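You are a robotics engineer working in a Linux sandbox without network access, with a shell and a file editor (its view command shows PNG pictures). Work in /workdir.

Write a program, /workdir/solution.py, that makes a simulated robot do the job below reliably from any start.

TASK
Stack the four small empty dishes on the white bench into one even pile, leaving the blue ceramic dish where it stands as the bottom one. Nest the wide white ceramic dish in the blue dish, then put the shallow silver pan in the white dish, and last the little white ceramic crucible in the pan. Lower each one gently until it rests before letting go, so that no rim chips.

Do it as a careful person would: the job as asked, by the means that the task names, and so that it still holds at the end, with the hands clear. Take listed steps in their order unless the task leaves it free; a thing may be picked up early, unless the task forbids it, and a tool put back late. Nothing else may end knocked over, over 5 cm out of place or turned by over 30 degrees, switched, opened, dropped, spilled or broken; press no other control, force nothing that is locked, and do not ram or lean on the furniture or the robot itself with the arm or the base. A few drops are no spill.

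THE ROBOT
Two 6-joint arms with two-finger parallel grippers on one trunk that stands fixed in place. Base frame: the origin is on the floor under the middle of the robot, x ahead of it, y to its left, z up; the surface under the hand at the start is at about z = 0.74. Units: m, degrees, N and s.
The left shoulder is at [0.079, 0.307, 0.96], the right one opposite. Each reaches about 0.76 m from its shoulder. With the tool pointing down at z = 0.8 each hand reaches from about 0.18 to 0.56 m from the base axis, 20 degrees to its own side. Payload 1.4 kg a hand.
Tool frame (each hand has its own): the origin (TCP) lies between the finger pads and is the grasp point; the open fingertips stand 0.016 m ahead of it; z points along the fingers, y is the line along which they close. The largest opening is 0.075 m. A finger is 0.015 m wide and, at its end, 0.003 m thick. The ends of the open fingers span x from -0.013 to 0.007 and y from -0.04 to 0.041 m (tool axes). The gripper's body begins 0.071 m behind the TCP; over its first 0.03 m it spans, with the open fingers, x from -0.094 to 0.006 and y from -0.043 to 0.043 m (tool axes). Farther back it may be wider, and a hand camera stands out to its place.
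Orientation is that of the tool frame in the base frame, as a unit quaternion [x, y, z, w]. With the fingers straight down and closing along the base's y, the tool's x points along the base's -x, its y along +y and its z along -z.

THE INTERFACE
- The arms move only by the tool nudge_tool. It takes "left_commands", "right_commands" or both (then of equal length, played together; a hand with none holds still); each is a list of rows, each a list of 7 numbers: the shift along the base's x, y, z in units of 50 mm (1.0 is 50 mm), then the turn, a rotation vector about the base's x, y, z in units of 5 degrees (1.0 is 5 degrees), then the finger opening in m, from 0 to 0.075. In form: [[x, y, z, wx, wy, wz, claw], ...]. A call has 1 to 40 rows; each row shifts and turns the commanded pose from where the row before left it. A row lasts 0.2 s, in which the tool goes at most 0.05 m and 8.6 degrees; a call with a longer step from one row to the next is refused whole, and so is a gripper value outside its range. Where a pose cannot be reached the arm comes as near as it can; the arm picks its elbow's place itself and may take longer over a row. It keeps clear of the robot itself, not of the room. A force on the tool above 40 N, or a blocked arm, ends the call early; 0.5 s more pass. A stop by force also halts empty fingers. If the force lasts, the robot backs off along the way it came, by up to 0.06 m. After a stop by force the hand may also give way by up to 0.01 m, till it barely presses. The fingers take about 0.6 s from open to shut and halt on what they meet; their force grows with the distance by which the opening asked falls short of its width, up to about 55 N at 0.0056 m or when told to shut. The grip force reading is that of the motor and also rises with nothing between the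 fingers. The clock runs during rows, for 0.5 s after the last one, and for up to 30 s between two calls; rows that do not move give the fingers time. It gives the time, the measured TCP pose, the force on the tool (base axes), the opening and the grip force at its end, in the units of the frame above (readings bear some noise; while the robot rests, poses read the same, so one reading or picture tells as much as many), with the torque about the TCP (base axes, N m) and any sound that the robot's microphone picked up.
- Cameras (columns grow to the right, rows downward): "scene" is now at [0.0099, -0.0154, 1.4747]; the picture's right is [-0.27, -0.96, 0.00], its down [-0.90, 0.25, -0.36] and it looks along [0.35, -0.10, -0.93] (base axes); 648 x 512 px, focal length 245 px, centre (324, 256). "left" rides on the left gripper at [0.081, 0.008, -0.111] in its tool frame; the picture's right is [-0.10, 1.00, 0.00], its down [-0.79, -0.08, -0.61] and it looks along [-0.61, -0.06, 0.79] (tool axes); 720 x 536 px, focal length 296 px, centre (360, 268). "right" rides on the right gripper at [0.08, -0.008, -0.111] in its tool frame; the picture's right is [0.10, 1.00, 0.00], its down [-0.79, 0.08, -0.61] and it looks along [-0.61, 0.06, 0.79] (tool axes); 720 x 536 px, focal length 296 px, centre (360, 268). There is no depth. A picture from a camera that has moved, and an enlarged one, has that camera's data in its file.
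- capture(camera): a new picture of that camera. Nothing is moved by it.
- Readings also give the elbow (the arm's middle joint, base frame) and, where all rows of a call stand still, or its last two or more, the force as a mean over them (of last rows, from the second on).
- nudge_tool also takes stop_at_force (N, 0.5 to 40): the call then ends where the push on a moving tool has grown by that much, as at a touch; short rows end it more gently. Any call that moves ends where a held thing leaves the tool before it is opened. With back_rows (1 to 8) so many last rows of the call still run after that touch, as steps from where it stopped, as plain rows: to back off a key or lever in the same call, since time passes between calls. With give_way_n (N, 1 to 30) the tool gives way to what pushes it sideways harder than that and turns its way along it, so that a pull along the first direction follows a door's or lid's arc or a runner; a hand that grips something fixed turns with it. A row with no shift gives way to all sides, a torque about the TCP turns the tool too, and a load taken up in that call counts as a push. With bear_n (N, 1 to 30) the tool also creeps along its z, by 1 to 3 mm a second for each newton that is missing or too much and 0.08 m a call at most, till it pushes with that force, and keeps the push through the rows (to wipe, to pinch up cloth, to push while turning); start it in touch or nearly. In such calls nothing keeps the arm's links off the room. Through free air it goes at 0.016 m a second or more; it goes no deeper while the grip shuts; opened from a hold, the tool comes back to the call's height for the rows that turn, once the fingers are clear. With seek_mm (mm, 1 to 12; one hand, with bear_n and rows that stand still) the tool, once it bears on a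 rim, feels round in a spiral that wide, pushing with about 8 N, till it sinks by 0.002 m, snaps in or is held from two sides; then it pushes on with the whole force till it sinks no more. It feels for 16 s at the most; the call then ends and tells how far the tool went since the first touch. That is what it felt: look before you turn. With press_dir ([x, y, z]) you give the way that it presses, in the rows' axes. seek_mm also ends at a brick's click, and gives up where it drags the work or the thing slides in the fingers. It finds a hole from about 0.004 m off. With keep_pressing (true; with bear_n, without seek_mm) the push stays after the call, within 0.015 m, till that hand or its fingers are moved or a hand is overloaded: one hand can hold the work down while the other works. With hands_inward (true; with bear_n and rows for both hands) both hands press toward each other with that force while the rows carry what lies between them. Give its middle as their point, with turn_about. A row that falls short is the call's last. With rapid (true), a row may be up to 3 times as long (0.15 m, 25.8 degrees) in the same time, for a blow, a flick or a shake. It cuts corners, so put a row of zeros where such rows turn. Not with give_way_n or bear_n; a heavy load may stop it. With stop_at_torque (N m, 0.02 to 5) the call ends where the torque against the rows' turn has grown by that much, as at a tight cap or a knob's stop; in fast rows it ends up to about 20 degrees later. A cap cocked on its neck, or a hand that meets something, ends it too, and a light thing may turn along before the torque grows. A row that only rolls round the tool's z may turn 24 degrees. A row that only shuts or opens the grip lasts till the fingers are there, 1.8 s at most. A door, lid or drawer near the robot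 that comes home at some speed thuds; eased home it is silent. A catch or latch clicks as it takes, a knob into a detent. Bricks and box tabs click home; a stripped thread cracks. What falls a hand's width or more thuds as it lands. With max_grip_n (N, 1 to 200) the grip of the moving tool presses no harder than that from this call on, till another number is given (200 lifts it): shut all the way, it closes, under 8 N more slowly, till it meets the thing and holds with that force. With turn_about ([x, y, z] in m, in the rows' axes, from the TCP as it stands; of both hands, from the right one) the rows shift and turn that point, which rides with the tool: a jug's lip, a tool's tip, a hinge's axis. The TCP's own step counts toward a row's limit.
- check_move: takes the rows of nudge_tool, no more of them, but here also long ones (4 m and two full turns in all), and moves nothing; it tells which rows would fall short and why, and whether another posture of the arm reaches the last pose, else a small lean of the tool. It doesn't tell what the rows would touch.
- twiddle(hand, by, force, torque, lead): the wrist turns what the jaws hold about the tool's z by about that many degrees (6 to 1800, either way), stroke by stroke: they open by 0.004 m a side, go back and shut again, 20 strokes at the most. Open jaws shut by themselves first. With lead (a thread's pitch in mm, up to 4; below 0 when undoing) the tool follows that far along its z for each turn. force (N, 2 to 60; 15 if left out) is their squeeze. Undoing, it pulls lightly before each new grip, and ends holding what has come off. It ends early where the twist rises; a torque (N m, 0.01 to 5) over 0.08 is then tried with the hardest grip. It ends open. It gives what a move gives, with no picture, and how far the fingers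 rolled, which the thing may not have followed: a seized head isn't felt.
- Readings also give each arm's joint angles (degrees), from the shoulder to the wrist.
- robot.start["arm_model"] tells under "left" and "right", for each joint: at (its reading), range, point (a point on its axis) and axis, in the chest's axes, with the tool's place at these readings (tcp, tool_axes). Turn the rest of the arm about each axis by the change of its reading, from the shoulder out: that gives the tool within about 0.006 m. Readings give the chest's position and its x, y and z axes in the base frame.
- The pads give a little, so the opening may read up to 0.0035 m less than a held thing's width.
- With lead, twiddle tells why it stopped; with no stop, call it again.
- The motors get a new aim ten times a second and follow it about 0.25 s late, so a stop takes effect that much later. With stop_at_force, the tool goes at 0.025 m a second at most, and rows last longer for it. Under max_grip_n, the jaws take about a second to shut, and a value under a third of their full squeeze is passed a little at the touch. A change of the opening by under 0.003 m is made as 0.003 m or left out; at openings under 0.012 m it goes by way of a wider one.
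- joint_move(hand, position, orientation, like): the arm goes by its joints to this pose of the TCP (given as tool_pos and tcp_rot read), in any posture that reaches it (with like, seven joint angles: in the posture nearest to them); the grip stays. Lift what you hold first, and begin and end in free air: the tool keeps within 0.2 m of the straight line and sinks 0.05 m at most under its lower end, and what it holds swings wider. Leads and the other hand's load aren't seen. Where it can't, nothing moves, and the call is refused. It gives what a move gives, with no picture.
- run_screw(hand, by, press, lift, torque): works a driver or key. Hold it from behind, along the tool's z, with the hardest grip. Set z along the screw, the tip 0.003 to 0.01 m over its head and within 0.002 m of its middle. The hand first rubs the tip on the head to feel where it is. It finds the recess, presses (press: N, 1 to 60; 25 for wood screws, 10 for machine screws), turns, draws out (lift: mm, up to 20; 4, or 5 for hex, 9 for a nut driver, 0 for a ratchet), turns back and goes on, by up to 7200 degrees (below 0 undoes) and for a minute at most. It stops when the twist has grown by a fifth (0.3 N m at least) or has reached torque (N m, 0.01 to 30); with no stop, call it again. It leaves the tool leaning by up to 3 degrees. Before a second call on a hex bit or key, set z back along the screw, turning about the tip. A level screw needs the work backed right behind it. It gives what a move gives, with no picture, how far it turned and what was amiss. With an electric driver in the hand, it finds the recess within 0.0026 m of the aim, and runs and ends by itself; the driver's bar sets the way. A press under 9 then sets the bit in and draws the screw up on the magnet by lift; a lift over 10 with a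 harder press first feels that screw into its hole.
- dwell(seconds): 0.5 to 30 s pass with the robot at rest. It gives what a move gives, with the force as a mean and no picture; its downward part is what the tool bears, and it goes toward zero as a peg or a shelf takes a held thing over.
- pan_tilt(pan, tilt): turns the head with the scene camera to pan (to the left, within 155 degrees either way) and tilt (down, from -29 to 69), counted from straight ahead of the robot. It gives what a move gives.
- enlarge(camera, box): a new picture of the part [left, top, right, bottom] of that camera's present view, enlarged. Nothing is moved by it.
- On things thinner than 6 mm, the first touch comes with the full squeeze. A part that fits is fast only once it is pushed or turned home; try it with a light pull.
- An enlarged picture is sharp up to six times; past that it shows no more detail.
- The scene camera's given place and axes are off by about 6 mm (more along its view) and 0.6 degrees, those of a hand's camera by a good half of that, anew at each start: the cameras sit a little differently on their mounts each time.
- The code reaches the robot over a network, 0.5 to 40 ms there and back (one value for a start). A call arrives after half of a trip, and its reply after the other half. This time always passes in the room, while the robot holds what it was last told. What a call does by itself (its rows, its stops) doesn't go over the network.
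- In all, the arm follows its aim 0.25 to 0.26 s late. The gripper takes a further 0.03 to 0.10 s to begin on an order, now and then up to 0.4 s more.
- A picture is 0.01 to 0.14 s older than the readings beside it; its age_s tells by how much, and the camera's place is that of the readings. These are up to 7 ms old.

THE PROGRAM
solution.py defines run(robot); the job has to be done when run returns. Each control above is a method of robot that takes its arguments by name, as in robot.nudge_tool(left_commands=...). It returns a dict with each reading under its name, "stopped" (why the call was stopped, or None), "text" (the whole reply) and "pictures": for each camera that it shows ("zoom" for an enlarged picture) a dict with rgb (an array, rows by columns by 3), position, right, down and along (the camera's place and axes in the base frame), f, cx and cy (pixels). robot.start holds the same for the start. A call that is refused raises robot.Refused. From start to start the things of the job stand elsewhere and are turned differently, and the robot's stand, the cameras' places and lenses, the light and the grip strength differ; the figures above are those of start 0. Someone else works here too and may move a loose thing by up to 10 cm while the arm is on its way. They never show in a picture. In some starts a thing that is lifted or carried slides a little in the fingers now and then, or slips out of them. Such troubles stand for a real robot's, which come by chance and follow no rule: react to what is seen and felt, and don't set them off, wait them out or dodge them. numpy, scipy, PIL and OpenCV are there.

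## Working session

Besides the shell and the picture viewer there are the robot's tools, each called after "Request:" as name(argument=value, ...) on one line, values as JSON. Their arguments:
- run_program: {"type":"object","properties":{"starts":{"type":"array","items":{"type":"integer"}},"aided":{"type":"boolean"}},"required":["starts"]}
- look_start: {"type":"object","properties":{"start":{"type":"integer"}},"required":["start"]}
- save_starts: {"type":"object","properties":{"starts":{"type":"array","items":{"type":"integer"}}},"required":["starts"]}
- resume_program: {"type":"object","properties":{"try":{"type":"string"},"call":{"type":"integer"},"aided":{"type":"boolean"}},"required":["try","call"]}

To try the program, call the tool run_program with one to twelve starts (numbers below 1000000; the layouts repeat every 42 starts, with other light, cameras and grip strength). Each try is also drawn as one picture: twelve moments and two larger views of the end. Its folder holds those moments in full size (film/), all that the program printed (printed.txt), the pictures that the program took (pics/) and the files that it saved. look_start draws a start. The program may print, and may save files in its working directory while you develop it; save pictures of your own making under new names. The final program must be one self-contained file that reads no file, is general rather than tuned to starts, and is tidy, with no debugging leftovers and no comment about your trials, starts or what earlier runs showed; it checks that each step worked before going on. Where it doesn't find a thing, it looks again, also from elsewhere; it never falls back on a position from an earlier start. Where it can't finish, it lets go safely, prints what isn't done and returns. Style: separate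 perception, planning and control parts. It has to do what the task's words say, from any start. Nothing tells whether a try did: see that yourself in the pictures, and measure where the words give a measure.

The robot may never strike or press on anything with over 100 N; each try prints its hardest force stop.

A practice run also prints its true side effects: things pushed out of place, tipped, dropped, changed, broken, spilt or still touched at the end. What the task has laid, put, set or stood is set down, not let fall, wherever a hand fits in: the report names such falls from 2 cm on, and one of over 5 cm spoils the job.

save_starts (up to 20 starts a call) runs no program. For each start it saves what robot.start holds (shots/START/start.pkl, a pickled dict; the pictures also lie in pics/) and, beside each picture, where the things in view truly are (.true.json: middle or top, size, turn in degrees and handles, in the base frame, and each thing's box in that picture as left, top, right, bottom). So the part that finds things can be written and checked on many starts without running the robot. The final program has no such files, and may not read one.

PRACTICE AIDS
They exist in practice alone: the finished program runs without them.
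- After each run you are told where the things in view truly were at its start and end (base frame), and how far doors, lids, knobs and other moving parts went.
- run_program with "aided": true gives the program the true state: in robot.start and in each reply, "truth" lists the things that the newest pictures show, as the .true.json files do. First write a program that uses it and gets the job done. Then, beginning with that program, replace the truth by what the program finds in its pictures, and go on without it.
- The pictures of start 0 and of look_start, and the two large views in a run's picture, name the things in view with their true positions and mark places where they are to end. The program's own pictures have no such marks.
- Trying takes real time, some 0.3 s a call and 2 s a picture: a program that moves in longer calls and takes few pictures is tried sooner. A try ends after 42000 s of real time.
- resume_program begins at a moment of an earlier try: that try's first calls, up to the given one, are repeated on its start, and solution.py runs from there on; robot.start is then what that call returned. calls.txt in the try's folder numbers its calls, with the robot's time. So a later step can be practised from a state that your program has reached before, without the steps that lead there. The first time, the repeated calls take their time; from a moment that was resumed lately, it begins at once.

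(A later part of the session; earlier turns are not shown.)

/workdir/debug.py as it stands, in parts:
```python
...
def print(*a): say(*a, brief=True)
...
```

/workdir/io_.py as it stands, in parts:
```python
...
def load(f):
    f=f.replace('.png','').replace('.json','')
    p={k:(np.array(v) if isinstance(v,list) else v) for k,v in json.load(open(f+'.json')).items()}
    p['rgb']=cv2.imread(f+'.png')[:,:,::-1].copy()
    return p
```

```bash
cd /workdir && cat src/c_survey.py && cat debug.py && cat t8.py && ls; ls runs | tail -30
```

```text
def bench_grid(step, height=BENCH):
    """Points over the part of the bench that the arms can reach, as rows (x) by columns (y)."""
    xs, ys = np.meshgrid(np.arange(0.26, 0.78, step), np.arange(-0.8, 0.8, step), indexing='ij')
    return np.stack([xs, ys, np.full_like(xs, height)], -1)


def ring_peaks(view, shape, keep=4, step=0.0015):
    """The places on the whole bench where the picture shows most of a rim of this size."""
    plane = bench_grid(step, BENCH + shape.height)
    plane = plane[:, view.shows(view.project(plane)).any(0)]
    colours, shown = view.colours(plane), view.shows(view.project(plane))
    total = np.zeros(shown.shape, np.float32)
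    for edge in shape.edges[:2]:
        slope_x, slope_y = np.gradient(cv2.GaussianBlur(colours @ np.float32(edge.tint), (0, 0), 0.7))
        for x, y, _ in spokes(UP, 40):
            votes = np.float32(squash(-2.5 * (slope_x * x + slope_y * y)) * shown)
            inward = np.float32([[1, 0, -y * edge.radius / step], [0, 1, -x * edge.radius / step]])
            total += edge.weight * cv2.warpAffine(votes, inward, votes.shape[::-1])
    peaks = np.argwhere(total == ndimage.maximum_filter(total, 9))
    return [Dish(shape, plane[tuple(peak)], UP) for peak in peaks[np.argsort(-total[tuple(peaks.T)])[:keep]]]


def tone(view, points, bench_colour):
    """The median colour at these points, as a share of the bench's."""
    return np.median(view.colours(points.reshape(1, -1, 3))[0], 0) / bench_colour


def wall_is_blue(view, dish, bench_colour, outside):
    """Whether the near wall is blue on its outside, or else the far wall on its inside."""
    shape, radial = dish.shape, spokes(dish.axis, 72)
    facing = radial @ unit((view.eye - dish.centre) * [1, 1, 0])
    radial = radial[facing > 0.7] if outside else radial[facing < -0.7]
    shares = np.array([0.55, 0.65, 0.75] if outside else [0.25, 0.35, 0.45])[:, None, None]
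    wall = dish.centre + radial * (shape.radius + (shape.foot - shape.radius) * shares)
    red, _, blue = tone(view, wall - dish.axis * shape.height * shares, bench_colour)
    return blue > 1.1 * red


def has_its_colour(view, dish, bench_colour):
    shape = dish.shape
    rings = np.concatenate([spokes(dish.axis, 24) * share for share in (0.3, 0.6, 0.85)])
    colour = tone(view, dish.centre + shape.radius * rings, bench_colour)
    if shape in (BLUE, WHITE) and wall_is_blue(view, dish, bench_colour, False) != (shape is BLUE):
        return False
    return shape.shade[0] < colour.mean() < shape.shade[1] and (shape is BLUE or colour.max() < 1.3 * colour.min())


class Survey:
    """What the head camera shows: the even part of the pile, the loose dishes and the open bench."""
    STEP = 0.002

    def __init__(self, wide, close_ups):
        self.wide, self.close_ups = wide, close_ups
        self.grid = bench_grid(self.STEP)
        middle = self.grid[(np.abs(self.grid[..., 0] - 0.48) < 0.06) & (np.abs(self.grid[..., 1]) < 0.4)]
        self.bench_colour = np.median(wide.colours(middle[None])[0], 0)
        self.pile, self.loose, self.room = [], {}, None
        for shape in PILE:
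            self._add(shape)

    def dishes(self, but=None):
        return [dish for dish in (*self.pile, *self.loose.values()) if dish.shape is not but]

    def _close_up(self, point):
        return min(self.close_ups, key=lambda view: abs(view.project(point)[0] - view.rgb.shape[1] / 2))

    def _on_bench(self, shape):
        """The best fit of a dish that stands on the bench, or None."""
        found = []
        for view in self.close_ups:
            for peak in ring_peaks(view, shape):
                dish = refine(view, peak, self.dishes(), lean=0.02)
                if dish.sure() and has_its_colour(view, dish, self.bench_colour):
                    found.append(replace(dish, centre=view.at_height(dish.centre, BENCH + shape.height), axis=UP))
        found = [dish for dish in found if all(other.distance(dish.sole()) > shape.foot / 2 for other in self.dishes())]
        return max(found, key=lambda dish: dish.score, default=None)

    def _in_pile(self, shape):
        """The fit of a dish in the top of the pile, or None."""
        seat = self.pile[-1].seat_for(shape)
        view = self._close_up(seat.centre)
        dish = locate(view, seat, 0.012 if shape.flare else 0.024, self.pile[1:], lean=0.05)
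        if not (dish.sure() and has_its_colour(view, dish, self.bench_colour)):
            return None
        return replace(dish, centre=view.at_height(dish.centre, seat.centre[2]))

    def _blue_under(self, white):
        """The blue dish, if its wall shows under the white dish; else None."""
        view = self._close_up(white.centre)
        blue = standing(BLUE, view.at_height(white.centre, BENCH + BLUE.height + WHITE.seat))
        return blue if wall_is_blue(view, blue, self.bench_colour, True) else None

    def _add(self, shape):
        if shape is BLUE:
            blue = self._on_bench(BLUE)
            white = None if blue else self._on_bench(WHITE)
            blue = self._blue_under(white) if white else blue
            if not blue:
                raise Trouble('the blue dish is not in sight')
            self.pile.append(blue)
            return
        nested = self._in_pile(shape) if self.pile[-1].shape is PILE[PILE.index(shape) - 1] else None
        dish = max(filter(None, (nested, self._on_bench(shape))), key=lambda fit: fit.score, default=None)
        if dish and dish is nested and self._is_even(dish):
            self.pile.append(replace(dish, axis=UP))
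        elif dish:
            self.loose[shape] = dish

    def _is_even(self, dish):
        return dish.tilt() < 1.5 * dish.shape.askew and apart(dish.centre, self.pile[:2][-1].centre) < 0.012

    def _open_bench(self):
        """For each cell of the grid, how far it is from the bench's edges and from fixtures."""
        plain = np.zeros(self.grid.shape[:2], bool)
        for view in self.close_ups:
            logs = np.log(view.colours(self.grid) + 10)
            steep = [np.abs(ndimage.gaussian_filter(logs.mean(-1), blur, order=order))
                     for blur, order in (((0.8, 4), (1, 0)), ((4, 0.8), (0, 1)))]
            like_bench = np.abs(logs - np.log(self.bench_colour + 10)).max(-1) < 0.5
            plain |= view.shows(view.project(self.grid)) & like_bench & (np.maximum(*steep) < 0.022)
        for dish in self.dishes():
            plain |= dish.hides(self.wide.eye, self.grid.reshape(-1, 3), 0.012).reshape(plain.shape)
        plain |= ndimage.binary_fill_holes(plain)
        room = ndimage.distance_transform_edt(np.pad(plain, 1))[1:-1, 1:-1] * self.STEP
        labels, _ = ndimage.label(room > 0.02)
        return room * (labels > 0) * np.isin(labels, [labels[self._cell(dish.centre)] for dish in self.dishes()])

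    def room_at(self, points):
        if self.room is None:
            self.room = self._open_bench()
        return self.room[self._cell(points)]

    def _cell(self, points):
        cells = np.rint((points - self.grid[0, 0])[..., :2] / self.STEP).astype(int)
        return tuple(np.clip(cells, 0, np.array(self.grid.shape[:2]) - 1).T)

    def free_spots(self, radius, but=None):
        """Points of the bench with this much clear bench all round, and how much they have."""
        spots = self.grid[::12, ::12].reshape(-1, 3)
        room = np.min([self.room_at(spots), *(dish.distance(spots) for dish in self.dishes(but))], 0)
        return spots[room > radius], room[room > radius]


# ---- debug wrapper
import pickle, traceback
np.set_printoptions(precision=1, suppress=True, linewidth=220)
D = dict(n=0, truth={}, log=[], job=None, lines=[], brief=[])
NAMES = {'rinsing dish': BLUE, 'etching dish': WHITE, 'weighing pan': PAN, 'crucible': CRUCIBLE}
def say(*a, brief=False):
    line = f"{D['n']:3d} " + ' '.join(str(x) for x in a); D['lines'].append(line)
    if brief: D['brief'].append(line)
_print = print
def print(*a): say(*a, brief=True)
def draw(view, dishes):
    img = view.rgb.astype(np.uint8)[:, :, ::-1].copy()
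    img[view.blocked] = img[view.blocked] // 4 * 3 + np.uint8([0, 25, 40])
    for d in dishes:
        for e, col in zip(d.shape.edges, [(0, 0, 255), (0, 160, 0), (255, 0, 255), (0, 140, 255), (255, 100, 0)]):
            _, uv, _, seen = outline(view, d, e, [o for o in dishes if o is not d], 60)
            for p in uv[seen & view.shows(uv)]:
                cv2.circle(img, tuple(np.rint(p * 16).astype(int)), 18, col, -1, cv2.LINE_AA, 4)
    return img
def tr(shape):
    shape = WHITE if shape is NEST else shape
    t = next((D['truth'].get(n) for n, s in NAMES.items() if s is shape), None)
    return '' if not t else f"T{np.array(t['centre'])*1000} foot {t['foot_top_z'][0]} tilt {t['tilt']}"
def wrap(cls, name):
    def deco(f):
        old = getattr(cls, name); setattr(cls, name, lambda *a, **k: f(old, *a, **k))
    return deco
@wrap(Link, 'call')
def _(old, self, name, **k):
    D['n'] += 1; r = old(self, name, **k)
    for t in r.get('truth', []): D['truth'][t['name']] = t
    if r.get('stopped'): say('STOP', r['stopped'])
    D['log'].append(dict(kind='call', n=D['n'], name=name, args=k, text=r.get('text', '')[:1500] if name != 'enlarge' else ''))
    if 'ound' in r.get('text', ''): say('SOUND', [l for l in r['text'].split('\n') if 'ound' in l], brief=True)
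    return r
_locate = locate
def locate(view, guess, span, others=(), lean=0.1):
    d = _locate(view, guess, span, others, lean)
    cv2.imwrite(f"f{D['n']:03d}_{d.shape.name[:3]}.jpg", draw(view, [d, *others]), [cv2.IMWRITE_JPEG_QUALITY, 88])
    D['log'].append(dict(kind='locate', n=D['n'], eye=view.eye, axes=view.axes, name=d.shape.name, guess=(guess.centre, guess.axis), span=span, lean=lean, fit=(d.centre, d.axis, d.score), others=[(o.shape.name, o.centre, o.axis) for o in others], truth={n: D['truth'].get(n) for n in NAMES}, f=view.focal, middle=view.middle, blocked=np.packbits(view.blocked)))
    say('  fit', d.shape.name[:5], f'{d.score:.2f}', d.centre * 1000, 'moved', (d.centre - guess.centre) * 1000, 'tilt', np.degrees(d.axis[:2]), tr(d.shape))
    return d
@wrap(Arm, 'creep')
def _(old, self, place, turn, *a, **k):
    q0 = self.joints(); old(self, place, turn, *a, **k); p, R = self.pose()
    D['log'].append(dict(kind='creep', n=D['n'], side=self.side, q0=q0, q=self.joints(), aim=self.aim, sent=self.sent, held=self.grip and self.grip.dish.shape.name, sag=self._sag(self.aim)))
    say('    creep z', f'{p[2]*1000:.1f}', 'err', (p - place) * 1000, np.degrees(turn_vector(R @ turn.T)), 'F', self.read('ft_force'), 'w', self.read('width'))
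@wrap(Arm, 'travel')
def _(old, self, *a, **k):
    old(self, *a, **k); say('    travel lead', np.degrees(self.aim - self.joints()), 'q', np.degrees(self.joints()).round().astype(int), 'off', np.degrees(self.offset))
@wrap(Arm, 'calibrate')
def _(old, self, spot):
    e = self.lens.eye; old(self, spot); say('calibrate', self.side, spot * 1000, self.calibrated, (self.lens.eye - e) * 1000, brief=not self.calibrated)
@wrap(Arm, 'set_fingers')
def _(old, self, *a, **k):
    old(self, *a, **k); say('  fingers', a, self.read('width'), self.read('grip_force'))
def true_of(shape):
    shape = WHITE if shape is NEST else shape
    t = next((D['truth'].get(n) for n, s in NAMES.items() if s is shape), None)
    return t and (np.array(t['centre']) + [0, 0, shape.height / 2]) * 1000
def _rel(old, self, arm, *a, **k):
    r = old(self, arm, *a, **k); g = arm.grip.dish; rel = (arm.holding().centre - r.centre) * 1000
    T = true_of(g.shape) - true_of(r.shape) if D['truth'] else None
    D['log'].append(dict(kind='rel', n=D['n'], name=g.shape.name, rel=rel, true=T))
    say('  held', g.centre * 1000, np.degrees(np.arcsin(g.axis[:2])), 'level', np.degrees(turn_vector(arm.level)), f'rel {rel} true {T}'); return r
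wrap(Job, 'find_base')(_rel); wrap(Job, 'follow_base')(_rel)
_follow = follow
def follow(view, guess):
    d = _follow(view, guess)
    cv2.imwrite(f"f{D['n']:03d}_{d.shape.name[:3]}.jpg", draw(view, [d]), [cv2.IMWRITE_JPEG_QUALITY, 88])
    say('  follow', d.shape.name[:5], f'{d.score:.2f}', 'moved', (d.centre - guess.centre) * 1000); return d
_sp = Job.sight_pan
def sight_pan(arm, base):
    b, p = _sp(arm, base); T = true_of(PAN) - true_of(WHITE) if D['truth'] else None
    say('  panlook', f'{b.score:.2f} {p.score:.2f}', 'rel', (p.centre - b.centre) * 1000, 'true', T, 'tips', (arm.pose()[0] + arm.pose()[1] @ TIP_MID - p.centre) * 1000); return b, p
Job.sight_pan = staticmethod(sight_pan)
@wrap(Job, 'release')
def _(old, self, arm):
    say('RELEASE', arm.grip.dish.shape.name, tr(arm.grip.dish.shape)); old(self, arm)
@wrap(Job, 'look_around')
def _(old, self, *a):
    old(self, *a); s = self.survey
    say('SURVEY pile', len(s.pile))
    for d in s.dishes(): say('   ', d.shape.name[:5], f'{d.score:.2f}', d.centre * 1000, f'{np.degrees(d.tilt()):.1f}', tr(d.shape))
_tone = tone
def tone(view, points, bc):
    c = _tone(view, points, bc); D['log'].append(dict(kind='tone', n=D['n'], at=points.reshape(-1, 3).mean(0), count=points.size // 3, c=c)); return c
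_plan = plan_transfer
def plan_transfer(*a):
    p = _plan(*a); say('PLAN', p.dish.shape.name, p.side, f'{p.merit:.2f}', np.degrees(np.arcsin(p.grip.dish.axis[:2])), np.degrees([p.take_from, p.put_from]), 'RELAY %s' % (p.goal.centre * 1000) if p.base is None else '', brief=p.base is None); return p
_run = run
def run(robot):
    try: _run(robot)
    except Exception: say(traceback.format_exc(), brief=True)
    finally:
        if D['truth']: say('END off', *(np.round((true_of(s) - true_of(BLUE))).astype(int) for s in PILE[1:]), brief=True)
        open('log.txt', 'w').write('\n'.join(D['lines']) + '\n'); pickle.dump(D['log'], open('log.pkl', 'wb')); _print('\n'.join(D['brief']))
# offline plan check over all layouts
exec(open('main.py').read())
import pickle,json,time,sys
np.set_printoptions(precision=0,suppress=True,linewidth=200)
N={'rinsing dish':BLUE,'etching dish':WHITE,'weighing pan':PAN,'crucible':CRUCIBLE}
class S(Survey):
    def __init__(s,T,edge): s.pile=[standing(BLUE,T['rinsing dish'])]; s.loose={N[n]:standing(N[n],T[n]) for n in list(N)[1:]}; s.grid=bench_grid(s.STEP); s.edge=edge
    def room_at(s,p): return np.maximum(np.minimum(p[...,0]-s.edge,s.edge+.24-p[...,0]),0)
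for k in range(int(sys.argv[1]),int(sys.argv[2])):
    d=pickle.load(open(f'shots/{k}/start.pkl','rb')); T={}
    for c in ['scene','left','right']:
        for t in json.load(open(f'shots/{k}/pics/000_{c}.true.json'))['things']: T[t['name']]=t['centre']
    B={h:Kinematics(d['arm_model'][h],np.array(d['chest position'])) for h in('left','right')}
    lx=T['crosshead'][0]-.05 if 'crosshead' in T else T.get('lower grip lever',[.692])[0]
    s=S(T,lx-.28); line=f'{k:2d} '; t0=time.time()
    while len(s.pile)<4:
        sh=PILE[len(s.pile)]
        try: p=plan_transfer(B,s,sh,Counter())
        except Trouble as e: line+=str(e); break
        b=B[p.side]; home=np.array([.2,.45 if p.side=='left' else -.45,1]); q=b.solve(home,Arm.DOWN,b.rest)
        P,R=p.grip.pose(p.dish,p.take_from); end=p.goal.moved(UP*.05-.05*heading(p.put_from)); P2,R2=p.grip.pose(p.goal,p.put_from)
        r=b.route(q,[(b.gate(P),R),(P+HOVER*UP,R),(P,R),*[p.grip.pose(*w) for w in carry_way(s,p.dish.moved(CLEAR*UP),p.take_from,end,p.put_from)],(P2,R2),(P2+.07*UP,R2),(b.gate(P2),R2),(home,Arm.DOWN)],.03)
        line+=f"{sh.name[:3]} {p.side[0]} {p.merit:.2f} {np.degrees(np.arcsin(p.grip.dish.axis[:2])).sum():+3.0f} {np.degrees(p.take_from):+3.0f}{np.degrees(p.put_from):+4.0f}{'' if r else ' NOROUTE'} | "
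        if p.base is None: s.loose[sh]=p.goal; line+=f'via {p.goal.centre[:2]*1000} '
        else: s.pile.append(p.goal); del s.loose[sh]
    print(line,f'{time.time()-t0:.0f}s',flush=True)
__pycache__
brief.sh
build.sh
ctl.py
debug.py
dev.py
e1.py
e2.py
e3.py
e4.py
ed.py
fits.pkl
io_.py
kin.py
lg.py
main.py
mont.py
per.py
pics
plot.py
prof.py
reach.py
runs
shots
show.py
solution.py
src
st.py
start0
t1.py
t10.py
t11.py
t12.py
t13.py
t14.py
t15.py
t16.py
t17.py
t18.py
t19.py
t2.py
t20.py
t3.py
t4.py
t5.py
t6.py
t7.py
t8.py
t9.py
tab.py
v
012_start0
012_start21
013_start21
014_start21
014_start3
014_start4
014_start6
015_start4
016_start4
017_start4
018_start3
018_start4
018_start7
018_start8
019_start10
019_start12
019_start27
019_start3
019_start40
019_start9
020_start10
020_start11
020_start12
020_start13
020_start14
020_start15
020_start16
020_start17
020_start25
020_start40
```

```bash
cd /workdir && python3 - <<'E'
import json
for s in (17,0,1):
    d=json.load(open(f'shots/{s}/pics/000_scene.true.json'))
    print(s,type(d))
    print(json.dumps(d)[:3500])
E
```

```text
17 <class 'dict'>
{"time_s": 0.0, "things": [{"name": "etching dish", "centre": [0.571, 0.196, 0.755], "size": [0.12, 0.117, 0.031], "yaw": 93.0, "tilt": 0, "foot_top_z": [0.74, 0.771], "box": [263, 266, 298, 296]}, {"name": "rinsing dish", "centre": [0.502, 0.015, 0.76], "size": [0.12, 0.117, 0.041], "yaw": 59.0, "tilt": 0, "foot_top_z": [0.74, 0.781], "box": [313, 282, 349, 318]}, {"name": "weighing pan", "centre": [0.624, -0.149, 0.748], "size": [0.09, 0.09, 0.015], "yaw": 74.0, "tilt": 0, "foot_top_z": [0.74, 0.755]}, {"name": "crucible", "centre": [0.58, 0.369, 0.76], "size": [0.042, 0.042, 0.04], "yaw": 6.0, "tilt": 0, "foot_top_z": [0.74, 0.78], "box": [226, 267, 239, 282]}, {"name": "lower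 grip lever", "centre": [0.692, -0.181, 0.872], "handles": [[0.692, -0.213, 0.919]], "moves": "turns", "axis": [0.0, -1.0, 0.0], "pivot": [0.692, -0.12, 0.785], "now": 0.0, "shut_open": [0.0, 55.0], "box": [367, 247, 381, 258]}]}
0 <class 'dict'>
{"time_s": 0.0, "things": [{"name": "etching dish", "centre": [0.402, 0.08, 0.755], "size": [0.12, 0.117, 0.031], "yaw": 170.0, "tilt": 0, "foot_top_z": [0.74, 0.771], "box": [245, 217, 283, 252]}, {"name": "rinsing dish", "centre": [0.486, -0.155, 0.76], "size": [0.12, 0.117, 0.041], "yaw": -118.0, "tilt": 0, "foot_top_z": [0.74, 0.781], "box": [310, 180, 346, 214]}, {"name": "weighing pan", "centre": [0.375, -0.393, 0.748], "size": [0.09, 0.09, 0.015], "yaw": -153.0, "tilt": 0, "foot_top_z": [0.74, 0.755], "box": [391, 199, 418, 222]}, {"name": "crucible", "centre": [0.465, 0.193, 0.76], "size": [0.042, 0.042, 0.04], "yaw": 143.0, "tilt": 0, "foot_top_z": [0.74, 0.78], "box": [219, 218, 233, 233]}, {"name": "lower grip lever", "centre": [0.592, -0.231, 0.872], "handles": [[0.592, -0.263, 0.919]], "moves": "turns", "axis": [0.0, -1.0, 0.0], "pivot": [0.592, -0.169, 0.785], "now": 0.0, "shut_open": [0.0, 55.0], "box": [321, 122, 360, 171]}, {"name": "upper left grip jaw", "centre": [0.638, -0.314, 0.995], "moves": "slides", "axis": [0.0, -1.0, 0.0], "now": 0.0, "shut_open": [0.0, 0.003]}, {"name": "upper right grip jaw", "centre": [0.638, -0.345, 0.995], "moves": "slides", "axis": [0.0, 1.0, 0.0], "now": 0.0, "shut_open": [0.0, 0.003]}, {"name": "sanding disc", "centre": [0.635, 0.445, 0.965], "moves": "turns", "axis": [-1.0, 0.0, 0.0], "pivot": [0.635, 0.445, 0.965], "now": 0.0, "shut_open": [0.0, 360.0], "box": [60, 139, 127, 174]}, {"name": "upper grip lever", "centre": [0.592, -0.428, 0.922], "handles": [[0.592, -0.467, 0.875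]], "moves": "turns", "axis": [0.0, 1.0, 0.0], "pivot": [0.592, -0.354, 1.01], "now": 0.0, "shut_open": [0.0, 55.0], "box": [404, 121, 416, 135]}, {"name": "lower left grip jaw", "centre": [0.638, -0.314, 0.859], "moves": "slides", "axis": [0.0, -1.0, 0.0], "now": 0.0, "shut_open": [0.0, 0.003], "box": [359, 124, 367, 134]}, {"name": "belt sander power switch", "centre": [0.67, 0.445, 0.799], "handles": [[0.665, 0.445, 0.798]], "moves": "turns", "axis": [0.0, 1.0, 0.0], "pivot": [0.675, 0.445, 0.8], "now": -0.0, "shut_open": [0.0, 24.0]}, {"name": "crosshead", "centre": [0.642, -0.335, 1.219], "moves": "slides", "axis": [0.0, 0.0, 1.0], "now": -0.0, "shut_open": [0.0, 0.28], "box": [311, 0, 412, 109]}, {"name": "belt tension lever", "centre": [0.692, 0.255, 0.944], "handles": [[0.694, 0.21, 0.947]], "moves": "turns", "axis": [-1.0, 0.0, 0.0], "pivot": [0.69, 0.31, 0.94], "now": -0.0, "shut_open": [0.0, 40.0], "box": [149, 126, 195, 142]}]}
1 <class 'dict'>
{"time_s": 0.0, "things": [{"name": "etching dish", "centre": [0.551, 0.149, 0.755], "size": [0.12, 0.117, 0.031], "yaw": -72.0, "tilt": 0, "foot_top_z": [0.74, 0.771], "box": [266, 221, 304, 255]}, {"name": "rinsing dish", "centre": [0.56, -0.059, 0.76], "size": [0.12, 0.117, 0.041], "yaw": -72.0, "tilt": 0, "foot_top_z": [0.74, 0.781], "box": [332, 219, 371, 255]}, {"name": "weighing pan", "centre": [0.483, -0.267, 0.748], "size": [0.09, 0.09, 0.015], "yaw": -141.0, "tilt": 0, "foot_top_z": [0.74, 0.755], "box": [407, 250, 435, 276]}, {"name": "crucible", "centre": [0.411, 0.229, 0.76], "size": [0.042, 0.042, 0.04], "yaw": 118.0, "tilt": 0, "foot_top_z": [0.74, 0.78], "box": [244, 266, 259, 282]}, {"name": "upper grip lever", "centre": [0.642, -0.228, 0.922], "handles": [[0.642, -0.267, 0.875]], "moves": "turns", "axis":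 [0.0, 1.0, 0.0], "pivot": [0.642, -0.155, 1.01], "now": 0.0, "shut_open": [0.0, 55.0], "box": [392, 152, 429, 202]}, {"name": "upper right grip jaw", "centre": [0.688, -0.145, 0.995], "moves": "slides", "axis": [0.0, 1.0, 0.0], "now": 0.0, "shut_open": [0.0, 0.003], "box": [383, 145, 396, 162]}, {"name": "upper left grip jaw", "centre": [0.688, -0.114, 0.995], "moves": "slides", "axis": [0.0, -1.0, 0.0], "now": 0.0, "shut_open": [0.0, 0.003], "box": [373, 145, 384, 162]}, {"name": "lower grip lever", "centre": [0.642, -0.031, 0.872], "handles": [[0.642, -0.063, 0.919]], "moves": "turns", "axis": [0.0, -1.0, 0.0], "pivot": [0.642, 0.03, 0.785], "now": 0.0, "shut_open": [0.0, 55.0], "box": [321, 175, 364, 215]}, {"name": "lower right grip jaw", "centre": [0.688, -0.145, 0.859], "moves": "slides", "axis": [0.0, 1.0, 0.0], "now": 0.0, "shut_open": [0.0, 0.003], "box": [377, 179, 386, 188]}, {"name": "lower left grip jaw", "centre": [0.688, -0.114, 0.859], "moves": "slides", "axis": [0.0, -1.0, 0.0], "now": 0.0, "shut_open": [0.0, 0.003], "box": [367, 179, 376, 188]}, {"name": "crosshead up button", "centre": [0.562, -0.543, 1.04], "handles": [[0.558, -0.543, 1.04]], "moves": "slides", "axis": [1.0, 0.0, 0.0], "now": -0.0, "shut_open": [0.0, 0.004], "box": [567, 170, 575, 176]}, {"name": "crosshead", "centre": [0.692, -0.135, 1.219], "moves": "slides", "axis": [0.0, 0.0, 1.0], "now": -0.0, "shut_open": [0.0, 0.28], "box": [315, 0, 537, 166]}, {"name": "test speed dial", "centre": [0.558, -0.556, 0.852], "handles": [[0.551, -0.556, 0.852]], "moves": "turns", "axis": [1.0, 0.0, 0.0], "pivot": [0.568, -0.556, 0.852], "now": 120.0, "shut_open": [0.0, 240.0], "box": [518, 225, 528, 235]}]}
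```

```bash
cd /workdir && ls runs/020_start17 runs/020_start17/film runs/020_start17/pics | head -120; head -60 runs/020_start17/log.txt | cut -c1-220
```

```text
runs/020_start17:
calls.txt
f007_whi.jpg
f014_whi.jpg
f016_whi.jpg
f018_whi.jpg
f022_whi.jpg
f024_blu.jpg
f024_whi.jpg
f026_blu.jpg
f026_whi.jpg
f030_blu.jpg
f030_whi.jpg
f034_blu.jpg
f034_whi.jpg
f037_blu.jpg
f037_whi.jpg
f040_blu.jpg
f040_whi.jpg
f047_blu.jpg
f047_whi.jpg
f057_pan.jpg
f057_whi.jpg
f064_pan.jpg
f066_pan.jpg
f073_pan.jpg
f073_whi.jpg
f075_pan.jpg
f079_pan.jpg
f081_pan.jpg
f085_pan.jpg
f087_pan.jpg
f087_whi.jpg
f089_pan.jpg
f089_whi.jpg
f092_pan.jpg
f092_whi.jpg
f095_pan.jpg
f095_whi.jpg
f102_pan.jpg
f102_whi.jpg
f106_pan.jpg
f106_whi.jpg
f108_pan.jpg
f108_whi.jpg
f110_pan.jpg
f110_whi.jpg
f112_pan.jpg
f112_whi.jpg
f114_pan.jpg
f114_whi.jpg
f116_pan.jpg
f116_whi.jpg
f118_pan.jpg
f118_whi.jpg
f120_pan.jpg
f120_whi.jpg
f122_pan.jpg
f122_whi.jpg
f131_cru.jpg
f131_pan.jpg
f131_whi.jpg
f133_cru.jpg
f140_cru.jpg
f140_pan.jpg
f140_whi.jpg
f142_cru.jpg
f149_cru.jpg
f149_pan.jpg
f149_whi.jpg
f151_cru.jpg
f158_cru.jpg
f158_pan.jpg
f158_whi.jpg
f165_cru.jpg
f165_pan.jpg
f165_whi.jpg
f172_cru.jpg
f172_pan.jpg
f172_whi.jpg
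f174_cru.jpg
f181_cru.jpg
f181_pan.jpg
f181_whi.jpg
f183_cru.jpg
f190_cru.jpg
f190_pan.jpg
f190_whi.jpg
film
film.png
log.pkl
log.txt
pics
printed.txt
solution.py

runs/020_start17/film:
00_0s.png
01_25s.png
02_43s.png
03_74s.png
04_107s.png
05_129s.png
06_161s.png
07_188s.png
08_229s.png
09_268s.png
10_306s.png
11_328s.png

runs/020_start17/pics:
000_left.json
000_left.png
000_right.json
000_right.png
000_scene.json
000_scene.png
005_scene.json
005_scene.png
006_zoom.json
  1     travel lead [-0.5 -0.7  0.2  0.5 -0.4 -0.8] q [-39  -7 107  80  90 -38] off [0. 0. 0. 0. 0. 0.]
  2     travel lead [ 0.   0.4 -0.8  0.  -0.5 -0. ] q [-39  -8 108  80  91 -39] off [0. 0. 0. 0. 0. 0.]
  7   fit white 0.61 [501.9  16.1 782.9] moved [ -2.3  -0.  -11.1] tilt [ 0.7 -0.3] T[571. 196. 755.] foot 0.74 tilt 0
  7 SURVEY pile 1
  7     blue  0.68 [504.1  16.2 780. ] 0.0 T[502.  15. 760.] foot 0.74 tilt 0
  7     white 0.55 [574.4 197.7 770. ] 0.0 T[571. 196. 755.] foot 0.74 tilt 0
  7     pan 0.58 [ 626.2 -148.6  753.5] 0.0 T[ 624. -149.  748.] foot 0.74 tilt 0
  7     cruci 0.65 [585.  372.2 780. ] 0.0 T[580. 369. 760.] foot 0.74 tilt 0
  7 PLAN white dish left 0.95 [ 0. 15.] [  0. -24.] 
  8     travel lead [ 0.1  0.5 -0.7 -0.   0.2  0.1] q [ -2  23 111  32  89  -1] off [0. 0. 0. 0. 0. 0.]
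  9   fingers (0.06,) 0.06 0.0
 11   fingers (0.02,) 0.02 0.1
 12 calibrate left [500. 304. 740.] True [4.  1.3 0.1]
 13     travel lead [-0.3  0.7 -1.   0.6 -0.4 -0.2] q [ 19  37  88  40  95 -71] off [0. 0. 0. 0. 0. 0.]
 14   fit white 0.60 [572.7 193.  767.4] moved [-1.7 -4.8 -2.6] tilt [1.  0.5] T[571. 196. 755.] foot 0.74 tilt 0
 15     creep z 799.1 err [-0.5 -0.2 -1.2] [ 0.1 -0.1 -0.2] F [-4.5, 3.4, 2.0] w 0.0281
 16   fit white 0.54 [573.4 190.1 767.9] moved [-0.8 -3.6 -0.5] tilt [-0.1  0.1] T[571. 196. 755.] foot 0.74 tilt 0
 17     creep z 776.0 err [ 0.8 -0.3  1. ] [-0.2 -0.2 -0. ] F [-3.6, 1.0, 1.4] w 0.0281
 18   fit white 0.52 [573.7 191.1 768.3] moved [0.3 0.9 0.5] tilt [-0.1  0. ] T[571. 196. 755.] foot 0.74 tilt 0
 19     creep z 770.6 err [-0.9  1.6 -2.3] [0.  0.4 0.6] F [-0.9, 0.9, 0.3] w 0.012
 20   fingers (0.0, 7) 0.0023 58.2
 21     creep z 796.0 err [ 0.7  0.3 -0.2] [-0.  -0.3  0.3] F [0.3, 1.5, -4.4] w 0.0023
 22   fit white 0.52 [572.7 193.9 793.7] moved [-1.6  2.7  0.5] tilt [-0.7  0.3] T[569. 197. 780.] foot 0.763 tilt 1
 23     travel lead [ 0.2  0.6 -0.5  0.8  0.2 -0.3] q [ 43  40  84  41  94 -71] off [-0.   0.  -0.2  0.4 -0.  -0. ]
 24   fit white 0.54 [495.5  -6.5 839. ] moved [-0.2  0.2  0.3] tilt [-0.4  0.7] T[494.  -2. 825.] foot 0.808 tilt 1
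 24   fit blue  0.69 [504.4   9.4 779.5] moved [ 0.3 -6.8 -0.5] tilt [0.  0.3] T[502.  15. 760.] foot 0.74 tilt 0
 24   held [-2.  54.8 17.3] [ 0.  14.8] level [ 0.9 -0.8 -0. ] rel [ -9.  -16.2  59.4] true [ -8. -17.  60.]
 25     creep z 830.2 err [-1.2  0.7 -2. ] [0.1 0.1 0.1] F [-4.2, 2.3, -0.1] w 0.0023
 26   fit white 0.54 [503.3  10.5 827.3] moved [ 0.1 -0.  -0.1] tilt [ 0.1 -0. ] T[501.  14. 813.] foot 0.798 tilt 0
 26   fit blue  0.68 [504.7  11.6 779.1] moved [ 0.2  1.9 -0.3] tilt [ 0.  -0.1] T[502.  15. 760.] foot 0.74 tilt 0
 26   follow blue  0.68 moved [ 0.2  1.8 -0.3]
 26   held [-2.  54.8 17.3] [ 0.  14.8] level [ 0.9 -0.8 -0. ] rel [-1.4 -1.1 48.2] true [-1. -1. 48.]
 27     creep z 822.8 err [ 1.1 -1.3  3. ] [ 0.  -0.2  0.1] F [-0.7, -0.8, 0.5] w 0.0023
 28     creep z 821.0 err [ 1.3 -0.2  1.2] [ 0.  -0.2  0.1] F [0.6, -1.2, 0.0] w 0.0023
 29     creep z 821.3 err [ 2.5 -0.6  1.5] [-0.3 -0.3  0.2] F [6.4, -5.5, -2.7] w 0.0023
 30   fit white 0.53 [507.4  11.1 818.9] moved [ 0.  -0.  -0.1] tilt [-0.3  0.4] T[504.  14. 804.] foot 0.788 tilt 1
 30   fit blue  0.67 [505.1  11.9 780. ] moved [0.4 0.4 0.9] tilt [-0.1 -0.1] T[502.  15. 760.] foot 0.74 tilt 0
 30   follow blue  0.67 moved [0.5 0.2 0.4]
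 30   held [-2.  54.8 17.3] [ 0.  14.8] level [ 0.8 -0.8 -0. ] rel [ 2.2 -0.7 39.5] true [ 2. -1. 39.]
 31     creep z 818.2 err [-2.4  2.3 -2.1] [ 0.3  0.4 -0.1] F [-3.2, 2.2, -2.6] w 0.0023
 32     creep z 820.0 err [-1.6 -0.6 -0.3] [ 0.   0.2 -0.2] F [-3.9, 3.8, -2.0] w 0.0023
 33     creep z 821.3 err [ 1.6 -0.4  1. ] [-0.2 -0.1 -0. ] F [-3.2, 1.6, -1.0] w 0.0023
 34   fit white 0.54 [506.8  11.3 818.7] moved [ 0.  -0.  -0.1] tilt [-0.1  0.2] T[504.  15. 804.] foot 0.788 tilt 1
 34   fit blue  0.67 [504.6  11.7 779.5] moved [-0.5 -0.  -0. ] tilt [ 0.1 -0.1] T[502.  15. 760.] foot 0.74 tilt 0
 34   follow blue  0.67 moved [-0.5 -0.  -0. ]
 34   held [-2.  54.8 17.3] [ 0.  14.8] level [ 0.8 -0.8 -0. ] rel [ 2.1 -0.4 39.2] true [ 2.  0. 39.]
 35     creep z 820.1 err [ 0.7 -2.6 -0.2] [-0.3 -0.2 -0.5] F [1.0, 0.2, 0.1] w 0.0023
 36     creep z 819.4 err [ 0.1  0.5 -0.9] [-0.   0.2 -0.1] F [-1.1, 0.7, 0.7] w 0.0023
 37   fit white 0.53 [504.8  12.1 816.4] moved [ 0.1 -0.  -0.1] tilt [0.2 0.1] T[502.  16. 802.] foot 0.787 tilt 0
 37   fit blue  0.67 [504.2  11.4 779.3] moved [-0.5 -0.3 -0.3] tilt [ 0.  -0.2] T[502.  15. 760.] foot 0.74 tilt 0
 37   follow blue  0.67 moved [-0.5 -0.2 -0.1]
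 37   held [-2.  54.8 17.3] [ 0.  14.8] level [ 0.7 -0.8 -0. ] rel [ 0.5  0.7 37. ] true [ 0.  1. 37.]
 38     creep z 809.9 err [-0.2 -1.   0.6] [-0.   0.1 -0.2] F [1.9, -0.7, 1.4] w 0.0023
 39     creep z 809.0 err [ 0.7  1.2 -0.3] [0.1 0.1 0.1] F [0.1, -0.8, 0.4] w 0.0023
 40   fit white 0.54 [505.   12.7 806.1] moved [ 0.1 -0.  -0.1] tilt [ 0.1 -0.1] T[503.  17. 792.] foot 0.776 tilt 0
 40   fit blue  0.65 [504.4  11.  779.2] moved [ 0.2 -0.4 -0.4] tilt [-0.  -0.1] T[502.  15. 760.] foot 0.74 tilt 0
 40   follow blue  0.65 moved [ 0.1 -0.3  0. ]
 40   held [-2.  54.8 17.3] [ 0.  14.8] level [ 0.7 -0.8 -0. ] rel [ 0.6  1.6 26.6] true [ 1.  2. 27.]
 41     creep z 804.1 err [-0.2 -0.2  0.8] [-0.1 -0.1  0.1] F [0.1, -0.5, 1.0] w 0.0023
 42     creep z 801.1 err [-0.7 -1.3  1.8] [-0.1 -0.2 -0. ] F [-0.2, 0.2, 0.3] w 0.0023
```

```bash
cd /workdir && python3 - <<'E'
import json,glob
for s in range(42):
    T={}
    for c in ['scene','left','right']:
        for t in json.load(open(f'shots/{s}/pics/000_{c}.true.json'))['things']: T[t['name']]=t['centre']
    g=lambda n: T.get(n,[0,0])[:2]
    print(s,'blue',g('rinsing dish'),'white',g('etching dish'),'pan',g('weighing pan'),'cru',g('crucible'),'| disc',g('sanding disc'),'tens',g('belt tension lever'),'low',g('lower grip lever'),'up',g('upper grip lever'))
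E
```

```text
0 blue [0.486, -0.155] white [0.402, 0.08] pan [0.375, -0.393] cru [0.465, 0.193] | disc [0.635, 0.445] tens [0.692, 0.255] low [0.592, -0.231] up [0.592, -0.428]
1 blue [0.56, -0.059] white [0.551, 0.149] pan [0.483, -0.267] cru [0.411, 0.229] | disc [0, 0] tens [0, 0] low [0.642, -0.031] up [0.642, -0.228]
2 blue [0.527, -0.07] white [0.578, 0.11] pan [0.511, -0.269] cru [0.615, 0.252] | disc [0, 0] tens [0, 0] low [0.692, -0.181] up [0, 0]
3 blue [0.585, -0.04] white [0.498, 0.138] pan [0.522, -0.184] cru [0.456, 0.33] | disc [0, 0] tens [0, 0] low [0.692, -0.281] up [0, 0]
4 blue [0.58, -0.218] white [0.494, -0.036] pan [0.524, -0.5] cru [0.435, 0.142] | disc [0.685, 0.495] tens [0.742, 0.305] low [0.642, -0.181] up [0.642, -0.378]
5 blue [0.483, -0.101] white [0.574, 0.094] pan [0.559, -0.324] cru [0.446, 0.24] | disc [0, 0] tens [0, 0] low [0.692, -0.281] up [0, 0]
6 blue [0.486, -0.178] white [0.464, 0.025] pan [0.367, -0.367] cru [0.519, 0.158] | disc [0.635, 0.495] tens [0.692, 0.305] low [0.592, -0.181] up [0.592, -0.378]
7 blue [0.553, -0.147] white [0.543, 0.028] pan [0.42, -0.301] cru [0.566, 0.23] | disc [0, 0] tens [0.742, 0.255] low [0.642, -0.231] up [0.642, -0.428]
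8 blue [0.586, -0.269] white [0.544, -0.044] pan [0.489, -0.516] cru [0.444, 0.117] | disc [0.735, 0.395] tens [0, 0] low [0.692, -0.281] up [0.692, -0.478]
9 blue [0.496, -0.131] white [0.59, 0.082] pan [0.569, -0.342] cru [0.454, 0.269] | disc [0, 0] tens [0, 0] low [0.692, -0.231] up [0, 0]
10 blue [0.521, -0.249] white [0.495, -0.037] pan [0.451, -0.429] cru [0.465, 0.102] | disc [0.685, 0.445] tens [0, 0] low [0.642, -0.231] up [0.642, -0.428]
11 blue [0.485, -0.122] white [0.554, 0.094] pan [0.558, -0.305] cru [0.535, 0.296] | disc [0.685, 0.445] tens [0, 0] low [0.642, -0.231] up [0.642, -0.428]
12 blue [0.435, -0.263] white [0.533, -0.018] pan [0.433, -0.461] cru [0.494, 0.22] | disc [0.685, 0.495] tens [0.742, 0.305] low [0.642, -0.181] up [0.642, -0.378]
13 blue [0.56, -0.272] white [0.548, -0.074] pan [0.541, -0.504] cru [0.575, 0.116] | disc [0.685, 0.445] tens [0.742, 0.255] low [0.642, -0.231] up [0.642, -0.428]
14 blue [0.552, 0.035] white [0.461, 0.237] pan [0.54, -0.151] cru [0.484, 0.414] | disc [0, 0] tens [0.742, 0.305] low [0.642, -0.181] up [0.642, -0.378]
15 blue [0.557, -0.248] white [0.507, -0.066] pan [0.49, -0.443] cru [0.478, 0.104] | disc [0.685, 0.445] tens [0, 0] low [0.642, -0.231] up [0.642, -0.428]
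16 blue [0.505, -0.267] white [0.379, -0.098] pan [0.441, -0.51] cru [0.478, 0.044] | disc [0, 0] tens [0, 0] low [0.592, -0.281] up [0.592, -0.478]
17 blue [0.502, 0.015] white [0.571, 0.196] pan [0.624, -0.149] cru [0.58, 0.369] | disc [0, 0] tens [0, 0] low [0.692, -0.181] up [0, 0]
18 blue [0.536, -0.034] white [0.583, 0.145] pan [0.569, -0.177] cru [0.585, 0.269] | disc [0, 0] tens [0, 0] low [0, 0] up [0, 0]
19 blue [0.53, 0.04] white [0.548, 0.207] pan [0.62, -0.235] cru [0.533, 0.31] | disc [0, 0] tens [0, 0] low [0, 0] up [0, 0]
20 blue [0.57, -0.287] white [0.508, -0.007] pan [0.494, -0.494] cru [0.4, 0.136] | disc [0.685, 0.395] tens [0, 0] low [0.642, -0.281] up [0, 0]
21 blue [0.469, -0.165] white [0.494, 0.019] pan [0.472, -0.324] cru [0.473, 0.18] | disc [0.635, 0.395] tens [0.692, 0.205] low [0.592, -0.281] up [0.592, -0.478]
22 blue [0.386, -0.289] white [0.501, 0.05] pan [0.428, -0.454] cru [0.497, 0.193] | disc [0.635, 0.445] tens [0.692, 0.255] low [0.592, -0.231] up [0, 0]
23 blue [0.538, -0.232] white [0.591, -0.047] pan [0.545, -0.418] cru [0.468, -0.006] | disc [0.735, 0.395] tens [0, 0] low [0.692, -0.281] up [0.692, -0.478]
24 blue [0.6, -0.276] white [0.511, -0.081] pan [0.552, -0.411] cru [0.573, 0.104] | disc [0, 0] tens [0, 0] low [0.692, -0.281] up [0, 0]
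25 blue [0.605, -0.171] white [0.578, 0.058] pan [0.539, -0.35] cru [0.604, 0.189] | disc [0, 0] tens [0, 0] low [0.692, -0.181] up [0, 0]
26 blue [0.523, 0.002] white [0.589, 0.206] pan [0.555, -0.208] cru [0.398, 0.339] | disc [0.685, 0.445] tens [0, 0] low [0.642, -0.231] up [0, 0]
27 blue [0.598, -0.046] white [0.556, 0.094] pan [0.49, -0.255] cru [0.492, 0.244] | disc [0, 0] tens [0, 0] low [0.692, -0.081] up [0.692, -0.278]
28 blue [0.505, -0.168] white [0.517, 0.011] pan [0.57, -0.322] cru [0.52, 0.167] | disc [0.685, 0.445] tens [0, 0] low [0.642, -0.231] up [0.642, -0.428]
29 blue [0.604, 0.059] white [0.573, 0.271] pan [0.496, -0.088] cru [0.517, 0.464] | disc [0, 0] tens [0, 0] low [0, 0] up [0, 0]
30 blue [0.576, -0.341] white [0.477, -0.152] pan [0.564, -0.515] cru [0.458, -0.034] | disc [0, 0] tens [0, 0] low [0, 0] up [0.692, -0.478]
31 blue [0.535, -0.329] white [0.585, -0.001] pan [0.551, -0.605] cru [0.459, -0.012] | disc [0.735, 0.395] tens [0, 0] low [0.692, -0.281] up [0, 0]
32 blue [0.549, -0.225] white [0.509, -0.046] pan [0.503, -0.416] cru [0.511, 0.112] | disc [0.685, 0.495] tens [0.742, 0.305] low [0.642, -0.181] up [0.642, -0.378]
33 blue [0.56, 0.053] white [0.517, 0.278] pan [0.434, -0.214] cru [0.461, 0.477] | disc [0, 0] tens [0, 0] low [0.642, -0.231] up [0, 0]
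34 blue [0.5, 0.151] white [0.507, 0.366] pan [0.49, -0.199] cru [0.491, 0.506] | disc [0, 0] tens [0, 0] low [0, 0] up [0, 0]
35 blue [0.491, -0.046] white [0.503, 0.17] pan [0.492, -0.275] cru [0.537, 0.308] | disc [0, 0] tens [0, 0] low [0.692, -0.281] up [0, 0]
36 blue [0.54, -0.001] white [0.433, 0.168] pan [0.453, -0.293] cru [0.459, 0.276] | disc [0, 0] tens [0.742, 0.205] low [0.642, -0.281] up [0, 0]
37 blue [0.549, -0.154] white [0.554, 0.008] pan [0.564, -0.318] cru [0.433, 0.316] | disc [0.685, 0.395] tens [0, 0] low [0.642, -0.281] up [0, 0]
38 blue [0.559, -0.194] white [0.447, 0.017] pan [0.508, -0.353] cru [0.584, 0.239] | disc [0.685, 0.445] tens [0, 0] low [0.642, -0.231] up [0.642, -0.428]
39 blue [0.442, -0.234] white [0.441, 0.01] pan [0.58, -0.485] cru [0.589, 0.086] | disc [0.685, 0.395] tens [0, 0] low [0.642, -0.281] up [0.642, -0.478]
40 blue [0.449, -0.295] white [0.555, -0.081] pan [0.579, -0.395] cru [0.478, 0.165] | disc [0, 0] tens [0, 0] low [0.642, -0.231] up [0.642, -0.428]
41 blue [0.46, -0.21] white [0.518, -0.019] pan [0.44, -0.365] cru [0.527, 0.133] | disc [0.685, 0.445] tens [0, 0] low [0.642, -0.231] up [0.642, -0.428]
```

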